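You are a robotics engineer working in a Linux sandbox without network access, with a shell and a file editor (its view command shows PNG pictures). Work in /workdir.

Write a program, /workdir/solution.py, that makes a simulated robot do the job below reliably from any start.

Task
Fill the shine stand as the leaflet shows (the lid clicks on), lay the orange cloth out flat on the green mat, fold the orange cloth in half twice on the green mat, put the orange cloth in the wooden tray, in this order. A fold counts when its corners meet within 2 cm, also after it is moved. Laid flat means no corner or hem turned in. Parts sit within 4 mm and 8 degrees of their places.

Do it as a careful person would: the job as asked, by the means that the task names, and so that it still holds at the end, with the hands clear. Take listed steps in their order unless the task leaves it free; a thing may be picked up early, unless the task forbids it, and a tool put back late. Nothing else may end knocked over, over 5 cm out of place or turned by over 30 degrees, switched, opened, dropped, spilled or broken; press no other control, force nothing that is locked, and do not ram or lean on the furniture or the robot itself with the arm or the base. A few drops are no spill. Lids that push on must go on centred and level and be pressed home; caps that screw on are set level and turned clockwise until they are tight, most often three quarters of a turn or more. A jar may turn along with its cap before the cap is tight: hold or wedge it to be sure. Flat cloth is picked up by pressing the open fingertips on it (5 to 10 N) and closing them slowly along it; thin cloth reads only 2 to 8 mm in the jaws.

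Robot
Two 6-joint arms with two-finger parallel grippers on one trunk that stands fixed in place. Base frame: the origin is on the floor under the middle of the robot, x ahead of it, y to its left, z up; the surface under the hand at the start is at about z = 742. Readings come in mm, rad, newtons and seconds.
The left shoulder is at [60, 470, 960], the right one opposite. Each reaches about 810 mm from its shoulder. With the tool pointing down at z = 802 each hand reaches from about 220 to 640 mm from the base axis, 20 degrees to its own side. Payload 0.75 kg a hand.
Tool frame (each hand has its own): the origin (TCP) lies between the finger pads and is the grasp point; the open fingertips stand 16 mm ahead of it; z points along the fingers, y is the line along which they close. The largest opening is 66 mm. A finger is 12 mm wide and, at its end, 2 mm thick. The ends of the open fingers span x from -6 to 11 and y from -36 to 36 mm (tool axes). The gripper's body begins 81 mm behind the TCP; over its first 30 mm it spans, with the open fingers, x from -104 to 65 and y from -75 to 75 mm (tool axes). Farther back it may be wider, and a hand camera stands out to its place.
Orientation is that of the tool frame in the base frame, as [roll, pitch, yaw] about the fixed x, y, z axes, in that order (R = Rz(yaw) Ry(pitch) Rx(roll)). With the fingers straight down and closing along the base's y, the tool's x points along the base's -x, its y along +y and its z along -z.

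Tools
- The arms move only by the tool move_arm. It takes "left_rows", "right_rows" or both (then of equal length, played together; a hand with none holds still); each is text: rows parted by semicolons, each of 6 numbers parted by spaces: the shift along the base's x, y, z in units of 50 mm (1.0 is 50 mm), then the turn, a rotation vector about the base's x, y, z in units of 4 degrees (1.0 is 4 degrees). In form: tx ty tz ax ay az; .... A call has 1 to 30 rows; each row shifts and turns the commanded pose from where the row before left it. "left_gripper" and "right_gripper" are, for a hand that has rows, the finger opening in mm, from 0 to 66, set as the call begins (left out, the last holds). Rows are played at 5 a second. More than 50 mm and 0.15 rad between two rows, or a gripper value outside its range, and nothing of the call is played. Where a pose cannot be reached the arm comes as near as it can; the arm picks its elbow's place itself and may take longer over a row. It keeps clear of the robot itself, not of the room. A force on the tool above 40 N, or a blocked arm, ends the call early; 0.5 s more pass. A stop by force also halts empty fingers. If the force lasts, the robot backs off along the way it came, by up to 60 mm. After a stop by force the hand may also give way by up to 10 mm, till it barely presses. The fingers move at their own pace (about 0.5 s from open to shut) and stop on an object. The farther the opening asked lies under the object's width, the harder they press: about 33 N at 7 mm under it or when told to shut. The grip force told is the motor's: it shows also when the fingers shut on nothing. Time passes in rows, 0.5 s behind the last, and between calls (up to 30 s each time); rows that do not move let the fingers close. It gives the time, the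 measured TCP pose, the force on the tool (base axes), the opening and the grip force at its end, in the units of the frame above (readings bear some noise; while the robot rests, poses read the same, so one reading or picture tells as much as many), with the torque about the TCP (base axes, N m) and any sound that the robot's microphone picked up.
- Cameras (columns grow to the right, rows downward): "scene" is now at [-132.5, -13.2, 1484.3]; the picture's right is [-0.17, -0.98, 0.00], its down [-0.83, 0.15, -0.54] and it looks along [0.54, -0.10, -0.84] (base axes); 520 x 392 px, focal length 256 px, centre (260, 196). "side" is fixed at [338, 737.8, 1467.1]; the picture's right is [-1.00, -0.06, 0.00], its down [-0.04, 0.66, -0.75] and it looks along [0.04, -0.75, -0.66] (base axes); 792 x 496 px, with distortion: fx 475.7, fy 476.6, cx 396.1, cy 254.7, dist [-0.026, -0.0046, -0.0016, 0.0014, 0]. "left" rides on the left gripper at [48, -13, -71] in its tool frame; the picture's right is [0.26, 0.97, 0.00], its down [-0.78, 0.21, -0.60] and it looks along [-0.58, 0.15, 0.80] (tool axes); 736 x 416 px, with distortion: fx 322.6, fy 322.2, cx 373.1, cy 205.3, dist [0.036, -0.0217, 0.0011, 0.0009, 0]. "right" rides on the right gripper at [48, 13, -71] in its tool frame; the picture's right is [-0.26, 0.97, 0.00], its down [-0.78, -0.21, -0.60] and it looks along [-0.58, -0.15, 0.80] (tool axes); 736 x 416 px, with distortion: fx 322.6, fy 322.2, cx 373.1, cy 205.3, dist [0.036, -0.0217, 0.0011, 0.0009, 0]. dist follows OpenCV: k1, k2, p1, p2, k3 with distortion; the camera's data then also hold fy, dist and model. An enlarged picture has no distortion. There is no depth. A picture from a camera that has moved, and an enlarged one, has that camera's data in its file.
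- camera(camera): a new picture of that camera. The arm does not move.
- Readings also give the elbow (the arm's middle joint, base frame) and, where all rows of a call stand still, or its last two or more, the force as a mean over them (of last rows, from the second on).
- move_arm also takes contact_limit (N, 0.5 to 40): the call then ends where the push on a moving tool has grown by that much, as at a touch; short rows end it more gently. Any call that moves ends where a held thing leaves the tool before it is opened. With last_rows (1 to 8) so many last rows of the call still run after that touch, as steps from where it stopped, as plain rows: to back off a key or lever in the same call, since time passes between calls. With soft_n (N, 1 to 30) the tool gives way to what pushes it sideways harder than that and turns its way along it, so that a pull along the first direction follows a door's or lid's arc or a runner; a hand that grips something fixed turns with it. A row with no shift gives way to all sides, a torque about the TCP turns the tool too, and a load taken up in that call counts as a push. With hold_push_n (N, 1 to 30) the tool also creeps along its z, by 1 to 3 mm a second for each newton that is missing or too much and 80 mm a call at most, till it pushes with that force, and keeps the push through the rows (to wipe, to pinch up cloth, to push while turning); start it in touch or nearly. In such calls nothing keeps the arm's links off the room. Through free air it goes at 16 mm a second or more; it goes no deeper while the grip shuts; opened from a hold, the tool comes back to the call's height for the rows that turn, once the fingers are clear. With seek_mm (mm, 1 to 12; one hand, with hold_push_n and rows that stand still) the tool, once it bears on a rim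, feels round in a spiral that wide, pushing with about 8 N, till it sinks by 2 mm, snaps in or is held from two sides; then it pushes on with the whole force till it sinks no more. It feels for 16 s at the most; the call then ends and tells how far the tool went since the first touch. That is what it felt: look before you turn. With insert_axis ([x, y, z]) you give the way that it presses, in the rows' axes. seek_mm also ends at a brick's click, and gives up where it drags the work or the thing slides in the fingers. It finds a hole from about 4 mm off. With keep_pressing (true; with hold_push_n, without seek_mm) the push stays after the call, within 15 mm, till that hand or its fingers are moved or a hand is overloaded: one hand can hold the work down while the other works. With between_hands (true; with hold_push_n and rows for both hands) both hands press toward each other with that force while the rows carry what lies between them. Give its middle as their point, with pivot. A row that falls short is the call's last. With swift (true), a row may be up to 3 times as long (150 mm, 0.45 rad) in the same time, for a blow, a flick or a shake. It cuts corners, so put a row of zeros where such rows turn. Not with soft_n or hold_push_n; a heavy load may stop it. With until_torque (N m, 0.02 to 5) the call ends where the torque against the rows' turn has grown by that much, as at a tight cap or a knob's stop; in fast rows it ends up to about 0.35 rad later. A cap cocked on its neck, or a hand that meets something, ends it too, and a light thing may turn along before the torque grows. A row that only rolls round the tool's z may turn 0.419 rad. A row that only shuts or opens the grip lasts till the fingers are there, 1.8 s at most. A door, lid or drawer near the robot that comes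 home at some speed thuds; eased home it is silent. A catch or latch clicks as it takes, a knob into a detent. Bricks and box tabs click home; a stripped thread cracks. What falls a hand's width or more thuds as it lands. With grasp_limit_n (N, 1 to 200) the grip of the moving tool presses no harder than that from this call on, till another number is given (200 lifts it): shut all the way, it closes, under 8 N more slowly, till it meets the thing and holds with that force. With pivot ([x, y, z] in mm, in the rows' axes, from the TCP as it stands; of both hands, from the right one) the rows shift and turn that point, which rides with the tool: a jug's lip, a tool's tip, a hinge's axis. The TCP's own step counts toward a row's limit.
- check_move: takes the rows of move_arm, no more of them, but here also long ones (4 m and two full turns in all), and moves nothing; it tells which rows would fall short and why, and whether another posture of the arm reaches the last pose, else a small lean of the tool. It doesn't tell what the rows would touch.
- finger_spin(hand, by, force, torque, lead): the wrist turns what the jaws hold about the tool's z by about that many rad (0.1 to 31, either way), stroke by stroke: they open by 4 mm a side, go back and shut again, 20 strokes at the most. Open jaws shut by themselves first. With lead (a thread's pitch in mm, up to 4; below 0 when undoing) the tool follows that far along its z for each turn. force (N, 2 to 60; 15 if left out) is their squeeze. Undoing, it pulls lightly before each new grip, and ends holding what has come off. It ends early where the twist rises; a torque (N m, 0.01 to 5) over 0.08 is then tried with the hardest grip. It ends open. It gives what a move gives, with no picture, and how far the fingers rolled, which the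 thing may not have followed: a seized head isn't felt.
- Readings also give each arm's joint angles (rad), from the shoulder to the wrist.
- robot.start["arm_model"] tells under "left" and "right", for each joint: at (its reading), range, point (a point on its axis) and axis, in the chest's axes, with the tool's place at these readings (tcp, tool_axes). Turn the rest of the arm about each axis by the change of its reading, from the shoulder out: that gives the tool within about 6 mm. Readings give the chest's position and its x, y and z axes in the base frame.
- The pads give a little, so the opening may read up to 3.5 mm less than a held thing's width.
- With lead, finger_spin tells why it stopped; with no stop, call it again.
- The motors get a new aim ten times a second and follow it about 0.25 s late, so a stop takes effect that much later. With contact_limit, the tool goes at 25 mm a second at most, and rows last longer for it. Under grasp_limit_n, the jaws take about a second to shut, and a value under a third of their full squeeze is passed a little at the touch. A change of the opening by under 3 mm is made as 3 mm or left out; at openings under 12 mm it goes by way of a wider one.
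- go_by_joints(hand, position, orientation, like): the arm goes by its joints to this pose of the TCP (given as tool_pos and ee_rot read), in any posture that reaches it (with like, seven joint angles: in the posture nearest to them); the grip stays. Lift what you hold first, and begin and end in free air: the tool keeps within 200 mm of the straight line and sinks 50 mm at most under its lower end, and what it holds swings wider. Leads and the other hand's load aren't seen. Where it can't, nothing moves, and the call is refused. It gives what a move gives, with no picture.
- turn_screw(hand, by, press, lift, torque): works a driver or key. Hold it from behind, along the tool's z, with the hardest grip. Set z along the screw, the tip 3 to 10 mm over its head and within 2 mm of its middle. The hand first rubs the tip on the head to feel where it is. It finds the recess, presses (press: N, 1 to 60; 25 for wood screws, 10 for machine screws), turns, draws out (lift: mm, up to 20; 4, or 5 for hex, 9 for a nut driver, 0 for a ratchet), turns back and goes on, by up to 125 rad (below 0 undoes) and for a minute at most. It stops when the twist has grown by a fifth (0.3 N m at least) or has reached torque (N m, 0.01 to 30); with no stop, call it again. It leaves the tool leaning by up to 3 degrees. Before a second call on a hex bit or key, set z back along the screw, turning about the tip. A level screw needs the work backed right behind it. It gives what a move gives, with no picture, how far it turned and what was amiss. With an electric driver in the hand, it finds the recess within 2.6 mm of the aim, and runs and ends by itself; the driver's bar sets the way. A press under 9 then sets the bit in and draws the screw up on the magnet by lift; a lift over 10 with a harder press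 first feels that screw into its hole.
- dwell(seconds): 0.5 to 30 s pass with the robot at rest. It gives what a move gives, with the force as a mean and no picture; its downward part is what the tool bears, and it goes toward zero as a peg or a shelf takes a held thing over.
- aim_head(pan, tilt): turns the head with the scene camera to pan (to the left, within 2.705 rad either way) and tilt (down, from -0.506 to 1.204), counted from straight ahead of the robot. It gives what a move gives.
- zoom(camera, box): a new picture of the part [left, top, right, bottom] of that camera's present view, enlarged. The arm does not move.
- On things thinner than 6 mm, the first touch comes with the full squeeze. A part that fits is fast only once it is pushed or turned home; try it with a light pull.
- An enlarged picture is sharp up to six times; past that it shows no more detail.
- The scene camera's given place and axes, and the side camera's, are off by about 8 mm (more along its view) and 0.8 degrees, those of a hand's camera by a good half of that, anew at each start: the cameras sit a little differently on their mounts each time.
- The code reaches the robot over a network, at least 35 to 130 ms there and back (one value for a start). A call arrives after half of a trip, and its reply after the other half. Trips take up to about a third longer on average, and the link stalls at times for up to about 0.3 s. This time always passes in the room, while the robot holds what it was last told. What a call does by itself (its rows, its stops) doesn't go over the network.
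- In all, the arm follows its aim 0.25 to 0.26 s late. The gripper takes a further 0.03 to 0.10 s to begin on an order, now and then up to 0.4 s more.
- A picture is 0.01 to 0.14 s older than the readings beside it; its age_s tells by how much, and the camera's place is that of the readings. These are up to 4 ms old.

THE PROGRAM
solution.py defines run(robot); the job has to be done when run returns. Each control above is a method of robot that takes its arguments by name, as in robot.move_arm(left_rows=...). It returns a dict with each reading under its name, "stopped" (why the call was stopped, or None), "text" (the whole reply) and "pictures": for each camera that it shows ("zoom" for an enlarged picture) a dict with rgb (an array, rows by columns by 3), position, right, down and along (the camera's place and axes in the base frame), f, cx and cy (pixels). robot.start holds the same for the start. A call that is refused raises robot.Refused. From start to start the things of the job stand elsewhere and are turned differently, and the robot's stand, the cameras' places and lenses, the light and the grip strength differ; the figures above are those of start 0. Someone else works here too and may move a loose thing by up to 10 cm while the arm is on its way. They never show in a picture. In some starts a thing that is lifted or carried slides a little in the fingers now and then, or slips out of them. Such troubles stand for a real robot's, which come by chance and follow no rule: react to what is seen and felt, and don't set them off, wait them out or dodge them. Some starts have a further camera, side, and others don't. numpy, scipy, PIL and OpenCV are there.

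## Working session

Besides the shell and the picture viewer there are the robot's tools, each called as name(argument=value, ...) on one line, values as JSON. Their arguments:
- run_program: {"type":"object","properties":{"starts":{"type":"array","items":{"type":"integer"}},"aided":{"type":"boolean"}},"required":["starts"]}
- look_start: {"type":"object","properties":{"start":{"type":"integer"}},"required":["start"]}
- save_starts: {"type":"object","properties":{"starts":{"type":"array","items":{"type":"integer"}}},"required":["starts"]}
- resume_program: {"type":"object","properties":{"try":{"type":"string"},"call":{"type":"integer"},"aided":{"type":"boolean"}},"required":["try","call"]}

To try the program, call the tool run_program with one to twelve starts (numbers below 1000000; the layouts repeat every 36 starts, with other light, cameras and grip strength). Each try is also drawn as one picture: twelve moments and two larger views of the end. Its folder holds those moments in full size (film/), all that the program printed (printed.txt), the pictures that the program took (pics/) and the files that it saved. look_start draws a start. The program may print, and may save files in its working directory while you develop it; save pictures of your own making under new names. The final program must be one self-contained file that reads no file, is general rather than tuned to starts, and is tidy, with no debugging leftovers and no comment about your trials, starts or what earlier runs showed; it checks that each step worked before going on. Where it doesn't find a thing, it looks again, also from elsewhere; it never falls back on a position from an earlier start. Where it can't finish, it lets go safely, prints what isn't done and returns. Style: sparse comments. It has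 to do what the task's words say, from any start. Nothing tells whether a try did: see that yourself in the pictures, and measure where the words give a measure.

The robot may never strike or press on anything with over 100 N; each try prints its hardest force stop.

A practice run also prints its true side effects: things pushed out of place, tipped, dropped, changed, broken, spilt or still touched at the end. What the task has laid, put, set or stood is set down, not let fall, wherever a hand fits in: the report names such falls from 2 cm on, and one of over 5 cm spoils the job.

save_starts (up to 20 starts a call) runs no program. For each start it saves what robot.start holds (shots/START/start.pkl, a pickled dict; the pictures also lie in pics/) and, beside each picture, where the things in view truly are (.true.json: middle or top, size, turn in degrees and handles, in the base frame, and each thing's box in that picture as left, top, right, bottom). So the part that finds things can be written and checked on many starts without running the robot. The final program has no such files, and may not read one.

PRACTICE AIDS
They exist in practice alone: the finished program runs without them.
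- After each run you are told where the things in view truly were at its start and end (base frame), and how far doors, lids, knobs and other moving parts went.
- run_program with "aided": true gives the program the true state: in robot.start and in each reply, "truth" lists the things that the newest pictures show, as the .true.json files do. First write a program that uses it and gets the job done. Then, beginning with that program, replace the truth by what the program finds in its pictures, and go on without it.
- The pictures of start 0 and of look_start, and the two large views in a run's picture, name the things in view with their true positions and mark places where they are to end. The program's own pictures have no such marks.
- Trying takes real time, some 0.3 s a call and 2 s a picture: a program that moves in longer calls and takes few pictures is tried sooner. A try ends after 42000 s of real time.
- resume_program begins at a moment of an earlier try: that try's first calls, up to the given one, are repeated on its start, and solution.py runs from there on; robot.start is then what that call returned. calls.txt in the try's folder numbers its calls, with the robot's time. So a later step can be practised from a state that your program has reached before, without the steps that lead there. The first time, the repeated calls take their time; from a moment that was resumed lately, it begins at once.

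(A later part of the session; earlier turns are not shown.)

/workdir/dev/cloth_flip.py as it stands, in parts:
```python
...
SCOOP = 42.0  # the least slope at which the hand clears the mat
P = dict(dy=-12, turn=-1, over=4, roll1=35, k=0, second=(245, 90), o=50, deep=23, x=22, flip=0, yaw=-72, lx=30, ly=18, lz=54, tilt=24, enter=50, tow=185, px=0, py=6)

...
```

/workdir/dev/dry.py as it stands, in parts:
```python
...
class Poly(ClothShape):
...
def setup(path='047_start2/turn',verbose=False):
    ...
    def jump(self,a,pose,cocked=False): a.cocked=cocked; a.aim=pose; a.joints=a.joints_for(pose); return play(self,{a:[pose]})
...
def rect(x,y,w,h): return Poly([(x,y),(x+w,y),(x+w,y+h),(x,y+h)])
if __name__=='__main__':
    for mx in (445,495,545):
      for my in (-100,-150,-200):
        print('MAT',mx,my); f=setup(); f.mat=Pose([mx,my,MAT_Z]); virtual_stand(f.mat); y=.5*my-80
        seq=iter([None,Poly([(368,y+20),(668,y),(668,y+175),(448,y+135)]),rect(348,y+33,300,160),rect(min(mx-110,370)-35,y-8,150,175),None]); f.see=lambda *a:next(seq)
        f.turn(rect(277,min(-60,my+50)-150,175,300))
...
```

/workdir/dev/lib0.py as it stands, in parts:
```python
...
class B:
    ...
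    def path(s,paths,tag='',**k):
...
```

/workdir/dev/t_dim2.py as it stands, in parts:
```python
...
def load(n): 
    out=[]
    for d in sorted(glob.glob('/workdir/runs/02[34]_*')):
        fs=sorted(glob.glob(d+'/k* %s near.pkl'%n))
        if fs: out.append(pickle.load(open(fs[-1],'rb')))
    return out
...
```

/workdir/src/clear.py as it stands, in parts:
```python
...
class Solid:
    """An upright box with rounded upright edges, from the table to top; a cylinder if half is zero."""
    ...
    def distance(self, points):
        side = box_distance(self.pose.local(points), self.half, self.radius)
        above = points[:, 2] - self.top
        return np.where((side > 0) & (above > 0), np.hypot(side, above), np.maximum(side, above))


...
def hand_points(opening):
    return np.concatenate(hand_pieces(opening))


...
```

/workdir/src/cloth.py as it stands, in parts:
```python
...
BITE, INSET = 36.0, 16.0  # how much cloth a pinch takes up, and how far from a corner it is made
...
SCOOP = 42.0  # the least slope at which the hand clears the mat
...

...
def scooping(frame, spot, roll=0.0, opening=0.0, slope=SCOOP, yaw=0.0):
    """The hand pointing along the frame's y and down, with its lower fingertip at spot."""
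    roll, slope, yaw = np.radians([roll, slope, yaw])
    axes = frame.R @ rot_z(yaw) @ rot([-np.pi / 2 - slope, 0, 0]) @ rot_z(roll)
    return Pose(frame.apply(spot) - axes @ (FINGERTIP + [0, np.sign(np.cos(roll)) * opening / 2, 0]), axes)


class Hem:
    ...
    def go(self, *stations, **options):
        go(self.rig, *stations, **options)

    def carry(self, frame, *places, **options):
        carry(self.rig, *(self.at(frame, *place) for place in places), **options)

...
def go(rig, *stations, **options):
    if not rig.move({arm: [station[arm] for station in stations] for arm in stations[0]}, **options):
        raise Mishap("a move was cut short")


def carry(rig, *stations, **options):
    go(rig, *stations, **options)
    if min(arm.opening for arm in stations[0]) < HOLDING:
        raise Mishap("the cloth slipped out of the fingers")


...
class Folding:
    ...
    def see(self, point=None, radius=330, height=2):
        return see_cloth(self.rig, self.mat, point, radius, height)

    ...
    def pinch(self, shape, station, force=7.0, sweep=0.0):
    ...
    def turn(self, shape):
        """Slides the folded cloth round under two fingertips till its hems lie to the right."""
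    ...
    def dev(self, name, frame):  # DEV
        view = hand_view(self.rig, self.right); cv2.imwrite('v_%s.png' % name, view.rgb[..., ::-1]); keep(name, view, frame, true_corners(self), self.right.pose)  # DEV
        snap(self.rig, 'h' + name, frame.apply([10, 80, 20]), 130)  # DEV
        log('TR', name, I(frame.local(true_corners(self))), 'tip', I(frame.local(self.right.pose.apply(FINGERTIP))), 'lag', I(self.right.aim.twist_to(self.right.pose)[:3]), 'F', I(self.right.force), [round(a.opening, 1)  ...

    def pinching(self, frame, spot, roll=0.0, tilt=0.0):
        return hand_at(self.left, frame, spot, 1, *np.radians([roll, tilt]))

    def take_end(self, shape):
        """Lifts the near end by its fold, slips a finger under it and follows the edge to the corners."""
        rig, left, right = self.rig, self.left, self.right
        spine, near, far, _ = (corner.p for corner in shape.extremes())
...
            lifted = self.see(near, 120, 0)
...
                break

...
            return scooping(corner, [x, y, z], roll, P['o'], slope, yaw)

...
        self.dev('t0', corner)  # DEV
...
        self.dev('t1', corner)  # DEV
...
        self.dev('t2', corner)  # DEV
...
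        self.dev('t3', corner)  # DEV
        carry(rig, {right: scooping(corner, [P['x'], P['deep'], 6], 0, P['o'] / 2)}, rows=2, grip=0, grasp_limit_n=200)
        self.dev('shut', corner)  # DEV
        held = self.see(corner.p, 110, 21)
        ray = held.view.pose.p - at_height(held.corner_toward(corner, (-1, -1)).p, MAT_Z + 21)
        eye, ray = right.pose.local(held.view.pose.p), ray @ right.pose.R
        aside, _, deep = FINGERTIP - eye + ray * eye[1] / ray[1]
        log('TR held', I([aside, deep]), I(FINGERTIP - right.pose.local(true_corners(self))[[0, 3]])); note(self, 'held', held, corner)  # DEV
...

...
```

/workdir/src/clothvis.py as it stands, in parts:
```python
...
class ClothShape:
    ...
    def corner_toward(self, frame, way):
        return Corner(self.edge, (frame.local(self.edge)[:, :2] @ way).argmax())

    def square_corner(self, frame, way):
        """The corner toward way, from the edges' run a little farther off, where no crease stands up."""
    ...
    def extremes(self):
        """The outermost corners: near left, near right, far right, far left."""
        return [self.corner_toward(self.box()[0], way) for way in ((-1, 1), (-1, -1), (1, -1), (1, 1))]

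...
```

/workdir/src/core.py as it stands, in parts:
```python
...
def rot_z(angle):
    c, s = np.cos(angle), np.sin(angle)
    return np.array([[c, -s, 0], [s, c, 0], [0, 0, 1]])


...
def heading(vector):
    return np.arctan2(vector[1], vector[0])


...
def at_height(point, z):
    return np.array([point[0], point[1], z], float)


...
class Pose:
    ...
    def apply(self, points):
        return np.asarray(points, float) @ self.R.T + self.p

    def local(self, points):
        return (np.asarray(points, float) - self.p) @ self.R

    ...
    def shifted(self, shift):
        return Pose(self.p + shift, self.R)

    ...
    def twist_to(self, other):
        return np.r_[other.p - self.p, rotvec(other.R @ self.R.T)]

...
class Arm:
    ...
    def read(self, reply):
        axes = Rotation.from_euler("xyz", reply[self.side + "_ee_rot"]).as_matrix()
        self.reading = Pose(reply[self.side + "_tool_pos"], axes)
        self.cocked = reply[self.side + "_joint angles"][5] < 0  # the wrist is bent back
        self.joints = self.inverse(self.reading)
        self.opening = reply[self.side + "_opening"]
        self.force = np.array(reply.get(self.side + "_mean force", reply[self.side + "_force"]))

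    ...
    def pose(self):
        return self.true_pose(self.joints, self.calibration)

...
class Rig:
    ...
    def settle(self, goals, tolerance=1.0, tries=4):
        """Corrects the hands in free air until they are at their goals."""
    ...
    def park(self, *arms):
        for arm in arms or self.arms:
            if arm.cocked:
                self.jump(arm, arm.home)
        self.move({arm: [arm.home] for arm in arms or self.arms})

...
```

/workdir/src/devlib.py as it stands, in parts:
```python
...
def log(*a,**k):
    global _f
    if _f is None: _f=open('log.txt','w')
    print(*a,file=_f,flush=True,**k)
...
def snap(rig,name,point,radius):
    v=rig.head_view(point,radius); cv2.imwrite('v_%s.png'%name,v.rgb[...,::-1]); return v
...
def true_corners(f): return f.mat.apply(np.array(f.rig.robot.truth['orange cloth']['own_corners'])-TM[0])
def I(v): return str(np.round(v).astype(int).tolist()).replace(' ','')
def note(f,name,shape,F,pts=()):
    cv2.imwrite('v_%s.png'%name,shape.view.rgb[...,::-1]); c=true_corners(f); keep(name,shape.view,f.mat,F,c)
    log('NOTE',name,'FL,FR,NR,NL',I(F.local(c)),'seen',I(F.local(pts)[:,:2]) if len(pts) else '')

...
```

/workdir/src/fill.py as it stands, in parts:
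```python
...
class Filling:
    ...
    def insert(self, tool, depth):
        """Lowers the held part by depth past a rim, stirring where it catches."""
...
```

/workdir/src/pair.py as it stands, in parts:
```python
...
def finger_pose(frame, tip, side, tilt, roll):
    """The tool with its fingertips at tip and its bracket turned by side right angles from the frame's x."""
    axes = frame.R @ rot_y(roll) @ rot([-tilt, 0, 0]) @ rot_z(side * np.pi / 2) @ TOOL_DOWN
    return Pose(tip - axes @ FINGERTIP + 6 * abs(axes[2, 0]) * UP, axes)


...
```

View /workdir/tmp/v.png

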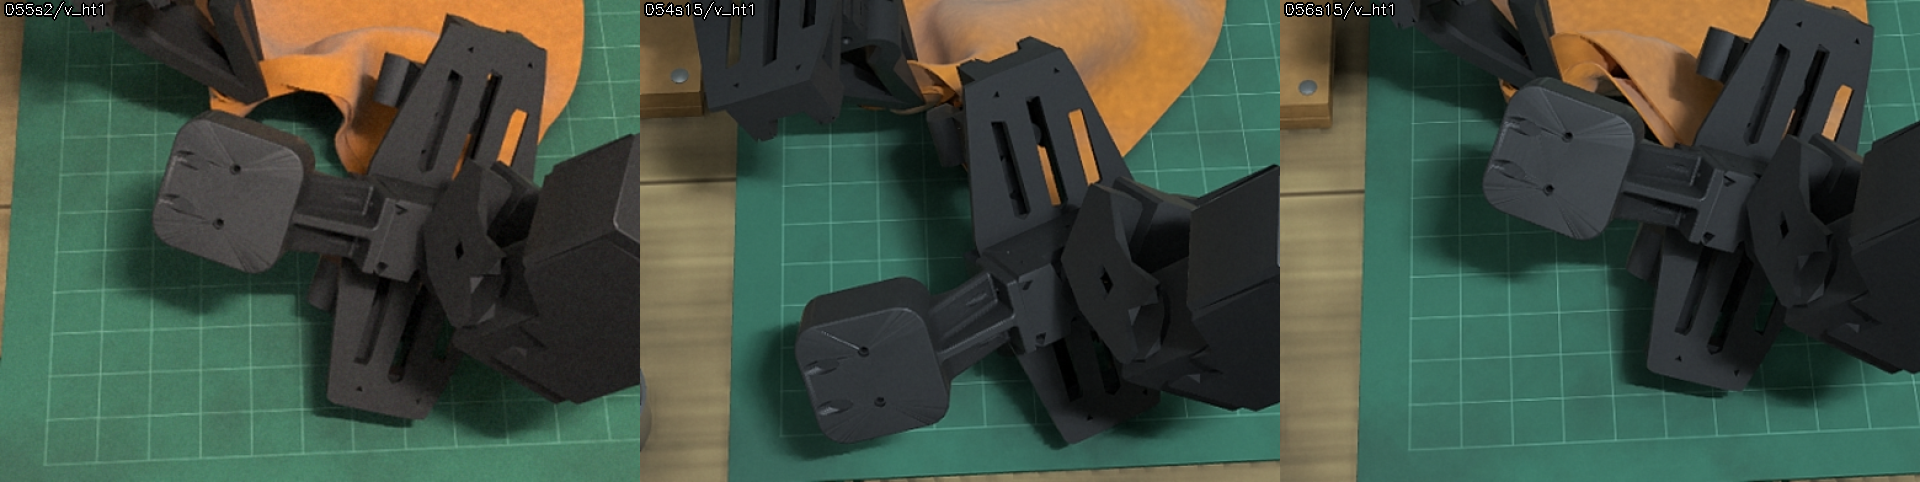

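```bash
cd /workdir && cp src/cloth.py dev/cloth_flip.py && python3 - <<'E'
s=open('/workdir/src/cloth.py').read()
a=s.index("    def take_end(")
s=s[:a]+'''    def take_end(self, shape):
        """Lifts the near end by its fold, slips a finger under it and follows the edge to the corners."""
        rig, left, right = self.rig, self.left, self.right
        spine, near, far, _ = (corner.p for corner in shape.extremes())
        laid = self.place = Pose(near, rot_z(heading(far - near)))
        end, span, _ = laid.local(spine) - [0, 20, 0]
        go(rig, {left: self.pinching(laid, [end + 16, span, 120])}, grip=BITE + 4)
        self.pinch(shape, {left: self.pinching(laid, [end + 16, span, 2.5], -5)}, 7, 20 * laid.R[:, 0])
        for height in P['lz']:
            carry(rig, {left: self.pinching(laid, [end + P['lx'], span - P['ly'], height], P['lroll'], P['tilt'])}, step=15)
            lifted = self.see(near, 120, 0)
            found = lifted.corner_toward(laid, (-0.6, -1))
            corner = self.place = Pose(found.p, laid.R); note(self, 'up', lifted, corner)
            edge = corner.local(lifted.edge[(found.index - np.arange(150)) % len(lifted.edge)])
            x, y, _ = edge[np.argmax(edge[:, 0] > 47)] - [24, 0, 0]
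            top = corner.local(left.aim.apply(FINGERTIP))
            log('TR enter', I([x, y]), 'span', round(span), 'left', I(top), 'was', I(corner.local(near)))  # DEV
            if top[1] - y > 45:
                break

        def tracing(x, y, z=9, yaw=P['yaw'], slope=36, roll=P['roll']):
            return scooping(corner, [x, y, z], roll, P['o'], slope, yaw)

        rig.jump(right, tracing(0, -20, 110, -42, 25, 0), True)
        go(rig, {right: tracing(-8, 0, 45, -65, 40, 15)}, {right: tracing(-4, y, 22, slope=48)}, grip=P['o'], step=15)
        rig.settle({right: tracing(x - 16, y + 4, slope=46)}, 2, 2)
        self.dev('t0', corner)  # DEV
        go(rig, {right: tracing(x, y + 7, slope=41)}, {right: tracing(x + 29, y + 11)}, step=8)
        self.dev('t1', corner)  # DEV
        go(rig, {left: self.pinching(corner, [top[0] - 3, span - 10, 42], 10, 10), right: tracing(40, 40, 7, -60, roll=0)}, step=5)
        self.dev('t2', corner)  # DEV
        go(rig, {left: self.pinching(corner, [top[0] - 7, span - 5, 34]), right: tracing(P['x'], P['deep'], 6, 0, SCOOP, 0)}, rows=12)
        self.dev('t3', corner)  # DEV
        carry(rig, {right: scooping(corner, [P['x'], P['deep'], 6], 0, P['o'] / 2)}, rows=2, grip=0, grasp_limit_n=200)
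        self.dev('shut', corner)  # DEV
        held = self.see(corner.p, 110, 21)
        ray = held.view.pose.p - at_height(held.corner_toward(corner, (-1, -1)).p, MAT_Z + 21)
        eye, ray = right.pose.local(held.view.pose.p), ray @ right.pose.R
        aside, _, deep = FINGERTIP - eye + ray * eye[1] / ray[1]
        log('TR held', I([aside, deep]), I(FINGERTIP - right.pose.local(true_corners(self))[[0, 3]])); note(self, 'held', held, corner)  # DEV
        return corner, span, min(aside, 5 + 0.72 * aside), np.clip(deep, 12, 28)

    def fold_again(self, shape):
        """Lifts the near end, lays the far one down in front, and brings the near one back onto it."""
        rig, left, right = self.rig, self.left, self.right
        near = shape.extremes()[1].p
        corner, span, aside, deep = self.take_end(shape)

        def both(frame, x, z, roll=90, lean=0):
            upright = np.sin(np.radians(roll))
            return {left: self.pinching(frame, [x, span - deep - 8, z - 10 * upright], lean),
                    right: scooping(frame, [x, 0, z], roll, 0, SCOOP - 31 * upright ** 2)}

        start = Pose([min(self.mat.p[0] - 110, 370), near[1] + 12, MAT_Z], corner.R)
        hang, half = 300 - aside, 150
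        carry(rig, both(corner @ Pose([0, 30, 0]), 40, 60, 30), both(start, 90, 200, 75), both(start, 80, hang + 35), step=25)
        carry(rig, both(start, -85, hang + 40), step=30, rest=5)
        carry(rig, both(start, -85, hang + 24), both(start, 33, hang - 25), both(start, half + 8, hang - half + 12), step=25, rest=2)
        laid = self.see(start.apply([30, 30, 0]), 120, 3)
        goal = self.place = laid.square_corner(corner, (-1, -1)); note(self, 'apex', laid, goal)
        place, r = goal @ Pose([aside - P['px'], deep + P['py'], 0]), half + 2 - aside
        carry(rig, both(place, 0.55 * r, 0.78 * r, 65), both(place, 0.27 * r, 0.52 * r, 40, 17),
              both(place, 0.09 * r, 0.29 * r, 22, 35), both(place, 3, 20, 10, 35), step=15)
        self.dev('over', goal)  # DEV
        go(rig, {left: left.aim}, grip=44)
        go(rig, {left: left.aim.shifted(-35 * left.aim.R[:, 2])}, {left: both(place, 20, 120)[left]}, step=12)
        rig.park(left)
        rig.settle({right: scooping(place, [0, 0, 14], 10)}, 1.0, 3)
        self.dev('set', goal); snap(rig, 'hset', goal.p, 100)  # DEV
        go(rig, {right: scooping(place, [0, 0, 14], 10, 14)}, grip=14)
        go(rig, {right: scooping(place, [0, -45, 16], 10, 14)}, step=6)
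        go(rig, {right: scooping(place, [0, -70, 100], 10, 14)})
        rig.park()
        return self.see(goal.apply([75, 85, 0]), 170, 6)
'''
s=s.replace("o=50, deep=23, x=22, flip=0, yaw=-72, lx=30, ly=18, lz=54, tilt=24, enter=50, tow=185, px=0, py=6)","o=56, deep=27, x=24, yaw=-78, roll=42, lx=30, ly=18, lz=(38, 54), lroll=18, tilt=24, px=-1, py=2)").replace("turn=-1, over=4","turn=-0.3, over=5")
s=s.replace("[round(a.opening, 1) for a in self.rig.arms])  # DEV","'lag', I(self.right.aim.twist_to(self.right.pose)[:3]), 'F', I(self.right.force), [round(a.opening, 1) for a in self.rig.arms])  # DEV")
open('/workdir/src/cloth.py','w').write(s)
s=open('/workdir/dev/dry.py').read()
s=s.replace("min(mx-165,360)+5 if P['flip'] else min(mx-110,370)","min(mx-110,370)-35").replace("    P['flip']=int(sys.argv[1])\n","").replace("rect(355,y+20,300,160)","Poly([(368,y+20),(668,y),(668,y+175),(448,y+135)])")
open('/workdir/dev/dry.py','w').write(s)
E
grep -n "^P = " src/cloth.py; python3 dev/dry.py | tr '\n' ';'; grep -h "NOTE lay1" runs/054_start{1,2,4,5,7,8,12,15}/log.txt | sed 's/.*NL //'
```

```text
12:P = dict(dy=-12, turn=-0.3, over=5, roll1=35, k=0, second=(245, 90), o=56, deep=27, x=24, yaw=-78, roll=42, lx=30, ly=18, lz=(38, 54), lroll=18, tilt=24, px=-1, py=2)
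MAT 445 -100;line  193  stand 13;line  207  stand 13;line  208  gap 8  stand 13;line  209  gap 5  stand 13;line  211  gap 2  stand 13;line  213  gap 3  stand 13;line  215  right singular 0.23  right step 0.41;MAT 445 -150;line  193  stand -3;line  207  stand -3;line  208  gap 8  stand -3;line  209  gap 5  stand -3;line  211  gap 2  stand -3;line  213  gap 3  stand 2;MAT 445 -200;line  193  stand 0;line  207  stand 0;line  208  gap 8  stand 0;line  209  gap 5  stand 0;line  211  gap 2  stand 0;line  213  gap 3  stand 2;line  215  stand 11;MAT 495 -100;line  208  gap 8;line  209  gap 5;line  211  gap 2;line  213  gap 3;line  215  right singular 0.23  right step 0.41;MAT 495 -150;line  208  gap 8;line  209  gap 5;line  211  gap 2;line  213  gap 3;MAT 495 -200;line  208  gap 8;line  209  gap 5;line  211  gap 2;line  213  gap 3;MAT 545 -100;line  208  gap 8;line  209  gap 5;line  211  gap 2;line  213  gap 3;line  215  right singular 0.23  right step 0.41;MAT 545 -150;line  208  gap 8;line  209  gap 5;line  211  gap 2;line  213  gap 3;MAT 545 -200;line  208  gap 8;line  209  gap 5;line  211  gap 2;line  213  gap 3;[[-58,161,1],[-55,-132,3],[182,-144,147],[183,143,147]] seen [[-59,161],[-55,-132]]
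[[-56,158,1],[-53,-134,1],[183,-145,152],[183,145,150]] seen [[-57,159],[-54,-133]]
[[-49,147,1],[-41,-144,1],[182,-144,148],[183,144,146]] seen [[-50,147],[-42,-144]]
[[-64,164,-1],[-67,-127,-1],[183,-141,148],[183,146,142]] seen [[-64,163],[-68,-125]]
[[-58,147,1],[-42,-144,1],[181,-141,144],[182,145,146]] seen [[-58,147],[-42,-144]]
[[-56,165,1],[-57,-126,3],[182,-139,149],[182,149,144]] seen [[-56,165],[-55,-126]]
[[-72,155,-1],[-61,-137,-1],[183,-139,149],[178,150,142]] seen [[-73,155],[-62,-134]]
[[-55,167,1],[-60,-123,1],[181,-139,150],[185,148,148]] seen [[-55,168],[-59,-123]]
```

```bash
cd /workdir && python3 - <<'E'
s=open('/workdir/src/cloth.py').read()
s=s.replace("@ rot([-np.pi / 2 - slope, 0, 0]) @ rot_z(roll)\n","@ rot([-np.pi / 2 - slope, 0, 0]) @ rot_z(np.pi + roll)\n").replace("(FINGERTIP + [0, np.sign(np.cos(roll)) * opening / 2, 0])","(FINGERTIP - [0, opening / 2, 0])")
s=s.replace("aside, _, deep = FINGERTIP - eye + ray * eye[1] / ray[1]","aside, _, deep = (eye - ray * eye[1] / ray[1] - FINGERTIP) * [1, 1, -1]").replace("I(FINGERTIP - right.pose.local(true_corners(self))[[0, 3]])","I((right.pose.local(true_corners(self))[[0, 3]] - FINGERTIP) * [1, 1, -1])")
s=s.replace("right: scooping(frame, [x, 0, z], roll, 0, SCOOP - 31 * upright ** 2)}","right: scooping(frame, [x, 0, z], min(roll, P['maxroll']), 0, SCOOP - 31 * upright ** 2)}")
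s=s.replace("roll=42,","roll=35, maxroll=55,").replace("lroll=18","lroll=0").replace("lz=(38, 54)","lz=(42, 56)")
open('/workdir/src/cloth.py','w').write(s)
s=open('/workdir/dev/dry.py').read()
s=s.replace("    for mx in (445,495,545):\n      for my in (-100,-150,-200):","    P.update(eval('dict(%s)'%(sys.argv[1:] or [''])[0]))\n    for mx in P.get('mx',(445,545)):\n      for my in P.get('my',(-100,-150,-200)):").replace("f=setup();","f=setup(verbose=P.get('v'));")
open('/workdir/dev/dry.py','w').write(s)
E
python3 dev/dry.py "v=1,mx=[445],my=[-150]" | sed -n '12,44p' | tr '\n' ';' | sed 's/line  //g; s/margin //g'; echo;  python3 dev/dry.py | tr '\n' ';'
```

```text
89  left j2 0.23  gap inf  body 127  stand 35  low 1;94  left j2 0.17  gap inf  body 137  stand 26  low 2;96  left j2 0.17  gap inf  body 147  stand 37  low 13;193  left j2 0.23  gap inf  body 149  stand 11  low 36;207  right j3 0.65  gap 96  body 70  stand 11  low 41;208  right j2 0.63  gap 6  body 41  stand 11  low 18;209  right j2 0.57  gap 8  body 32  stand 11  low 4;211  right j2 0.48  gap 4  body 23  stand 11  low 4;213  left j2 0.28  right j2 0.48  gap 5  body 36  stand 15  low 3;215  left j2 0.28  right j2 0.56  gap 28  body 48  stand 32  low 4;217  right j2 0.54  gap 67  body 143  stand 51  low 13;239  left j2 0.28  right j6 -0.06  right step 6.20  gap 74  body 145  stand 52  low 21;240  left j6 0.34  right j6 0.16  gap 85  body 115  stand 231  low 206;241  left j2 0.26  right j6 -0.04  gap 82  body 100  stand 56  low 33;245  left j2 0.08  right j6 -0.07  right step 6.25  gap 82  body 102  stand 24  low 10;248  left j2 0.08  gap 92  body 102  stand 24  low 6;249  left j2 0.08  gap 86  body 102  stand 25  low 16;250  left j2 0.34  gap inf  body 102  stand 97  low 16;251  right j2 0.62  gap inf  body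 99  stand 223  low 10;253  right j2 0.62  gap inf  body 101  stand 214  low 11;254  right j2 0.63  gap inf  body 101  stand 220  low 11;255  right j6 0.48  gap inf  body 101  stand 269  low 41;256  right j5 0.74  gap inf  body 175  stand 332  low 272;256  left j5 0.70  right j5 0.74  gap inf  body 175  stand 332  low 272;
MAT 445 -100;line  208  gap 6;line  209  gap 8;line  211  gap 4;line  213  gap 5;line  215  right singular 0.23  right step 0.41;line  239  right j6 margin -0.09  right step 6.21;line  241  right j6 margin -0.02;line  245  right j6 margin -0.09  right step 6.25;MAT 445 -150;line  193  stand 11;line  207  stand 11;line  208  gap 6  stand 11;line  209  gap 8  stand 11;line  211  gap 4  stand 11;line  213  gap 5  stand 15;line  239  right j6 margin -0.06  right step 6.20;line  241  right j6 margin -0.04;line  245  right j6 margin -0.07  right step 6.25;MAT 445 -200;line  193  stand 15;line  207  stand 15;line  208  gap 6  stand 15;line  209  gap 8  stand 15;line  211  gap 4  stand 15;line  213  gap 5  stand 9;line  215  stand 11;line  239  right j6 margin -0.05  right step 6.20;line  241  right j6 margin -0.05;line  245  right j6 margin -0.09  right step 6.25;MAT 545 -100;line  208  gap 6;line  209  gap 8;line  211  gap 4;line  213  gap 5;line  215  right singular 0.23  right step 0.41;line  239  right j6 margin -0.05  right step 6.20;line  245  right j6 margin -0.10  right step 6.25;MAT 545 -150;line  208  gap 6;line  209  gap 8;line  211  gap 4;line  213  gap 5;line  239  right j6 margin -0.06  right step 6.19;line  245  right j6 margin -0.08  right step 6.25;MAT 545 -200;line  208  gap 6;line  209  gap 8;line  211  gap 4;line  213  gap 5;line  239  right j6 margin -0.08  right step 6.19;line  245  right j6 margin -0.10  right step 6.25;
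```

```bash
cd /workdir && cat > dev/chk.py <<'E'
import sys,pickle; sys.path.insert(0,'/workdir/src')
from cloth import *
from scipy.spatial import cKDTree
np.set_printoptions(precision=2)
rig,ex=pickle.load(open('/workdir/runs/047_start2/turn.pkl','rb')); L,R=rig.arms
B=Solid(Pose([-120,0,0]),(300,700),0,870)
R.cocked=True
C=Pose([406,-20,MAT_Z]) # left tip at origin
for tilt,lr,lz in ((24,0,42),(24,0,54),(24,10,54),(15,10,54)):
  hl=hand_points(8); l=cKDTree(finger_pose(C,C.apply([0,0,lz]),1,np.radians(tilt),np.radians(lr)).apply(hl))
  for yaw,roll in ((-70,35),(-78,35),(-78,45),(-90,35),(-90,45)):
    out=[]
    for d in (36,48):
        p=scooping(C,[-2,-d,9],roll,56,36,yaw); hr=hand_points(56); h=p.apply(hr); q=scooping(C,[-47,-d-7,9],roll,56,42,yaw)
        dd,ii=l.query(h); out.append('%3.0f/%3.0f'%(dd.min(),B.distance(q.apply(hr)).min()))
    print(tilt,lr,lz,yaw,roll,*out,'L',I(hl[ii[dd.argmin()]]),'R',I(hr[dd.argmin()]),'low %.0f'%(h[:,2].min()-742))
E
python3 dev/chk.py
```

```text
24 0 42 -70 35   6/ 14  16/ 14 L [64,30,-56] R [64,30,-79] low 4
24 0 42 -78 35   5/  6  12/  6 L [64,30,-56] R [64,30,-79] low 4
24 0 42 -78 45  10/  2  20/  2 L [20,27,-20] R [64,-30,-56] low 3
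24 0 42 -90 35   3/  5   6/  5 L [64,30,-56] R [64,30,-79] low 4
24 0 42 -90 45   6/ -3   9/ -3 L [20,27,-20] R [64,-30,-56] low 3
24 0 54 -70 35  16/ 14  22/ 14 L [64,30,-56] R [64,30,-79] low 4
24 0 54 -78 35  10/  6  19/  6 L [20,27,-20] R [64,-6,-56] low 4
24 0 54 -78 45  13/  2  21/  2 L [20,27,-20] R [64,-18,-56] low 3
24 0 54 -90 35   4/  5  10/  5 L [20,27,-20] R [64,-6,-56] low 4
24 0 54 -90 45   6/ -3  12/ -3 L [20,27,-20] R [64,-18,-56] low 3
24 10 54 -70 35  19/ 14  29/ 14 L [20,27,-20] R [64,6,-56] low 4
24 10 54 -78 35  14/  6  24/  6 L [20,27,-20] R [64,6,-56] low 4
24 10 54 -78 45  17/  2  27/  2 L [20,27,-20] R [64,-18,-56] low 3
24 10 54 -90 35   6/  5  15/  5 L [20,27,-20] R [64,-6,-56] low 4
24 10 54 -90 45  10/ -3  18/ -3 L [20,27,-20] R [64,-18,-56] low 3
15 10 54 -70 35  12/ 14  22/ 14 L [53,30,-56] R [64,30,-67] low 4
15 10 54 -78 35  10/  6  18/  6 L [20,27,-20] R [64,6,-56] low 4
15 10 54 -78 45  13/  2  22/  2 L [64,30,-56] R [64,30,-67] low 3
15 10 54 -90 35   5/  5  11/  5 L [20,27,-20] R [64,-6,-56] low 4
15 10 54 -90 45   6/ -3  14/ -3 L [20,27,-20] R [64,-18,-56] low 3
```

```bash
cd /workdir && wc -l src/*.py dev/*.py && cat solution.py
```

```text
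   216 src/calib.py
    53 src/clear.py
   257 src/cloth.py
   126 src/clothvis.py
   495 src/core.py
   133 src/devlib.py
   309 src/fill.py
    44 src/pair.py
   186 src/things.py
    22 dev/a1.py
     7 dev/a2.py
    25 dev/a3.py
    24 dev/a4.py
    27 dev/a5.py
     9 dev/a6.py
    47 dev/a7.py
    20 dev/a8.py
    23 dev/a9.py
    18 dev/carve.py
    16 dev/chk.py
   192 dev/cloth_d2.py
   277 dev/cloth_flip.py
   217 dev/cloth_m2.py
    20 dev/data.py
    48 dev/dry.py
    12 dev/edge3d.py
     6 dev/fill019.py
    11 dev/fill024.py
    14 dev/full_cloth.py
    13 dev/grid.py
    31 dev/kin.py
    35 dev/lib0.py
    15 dev/mont.py
    25 dev/offcal.py
    40 dev/pair_old.py
    22 dev/reach1.py
    16 dev/survey017.py
     6 dev/t_cal.py
    17 dev/t_col.py
    34 dev/t_dim.py
    17 dev/t_dim2.py
    12 dev/t_f.py
    20 dev/t_k.py
    17 dev/t_pair.py
    13 dev/t_s.py
    12 dev/trace.py
    25 dev/tray016.py
    87 dev/vis.py
  3311 total
import sys; sys.path.insert(0,'/workdir/src')
from cloth import *
V={2:dict(flip=1),7:dict(flip=1),12:dict(flip=1)}
def run(robot):
    P.update(V.get(start_no(),{}))
    try:
        rig,mat=resume(robot,'054_start%d/turn'%start_no()); virtual_stand(mat); f=Folding(rig,mat); s=f.see(np.array([520,-60,742.]),230,3)
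        log('TR pre',spread(true_corners(f),1))
        s=f.fold_again(s)
        note(f,'fold2',s,f.place); log('RESULT f2',P['flip'],spread(true_corners(f),2),I(f.place.local(true_corners(f)))); checkpoint(rig,mat,'fold2')
    except Trouble as e: log('TROUBLE',e)
    away(rig)
```

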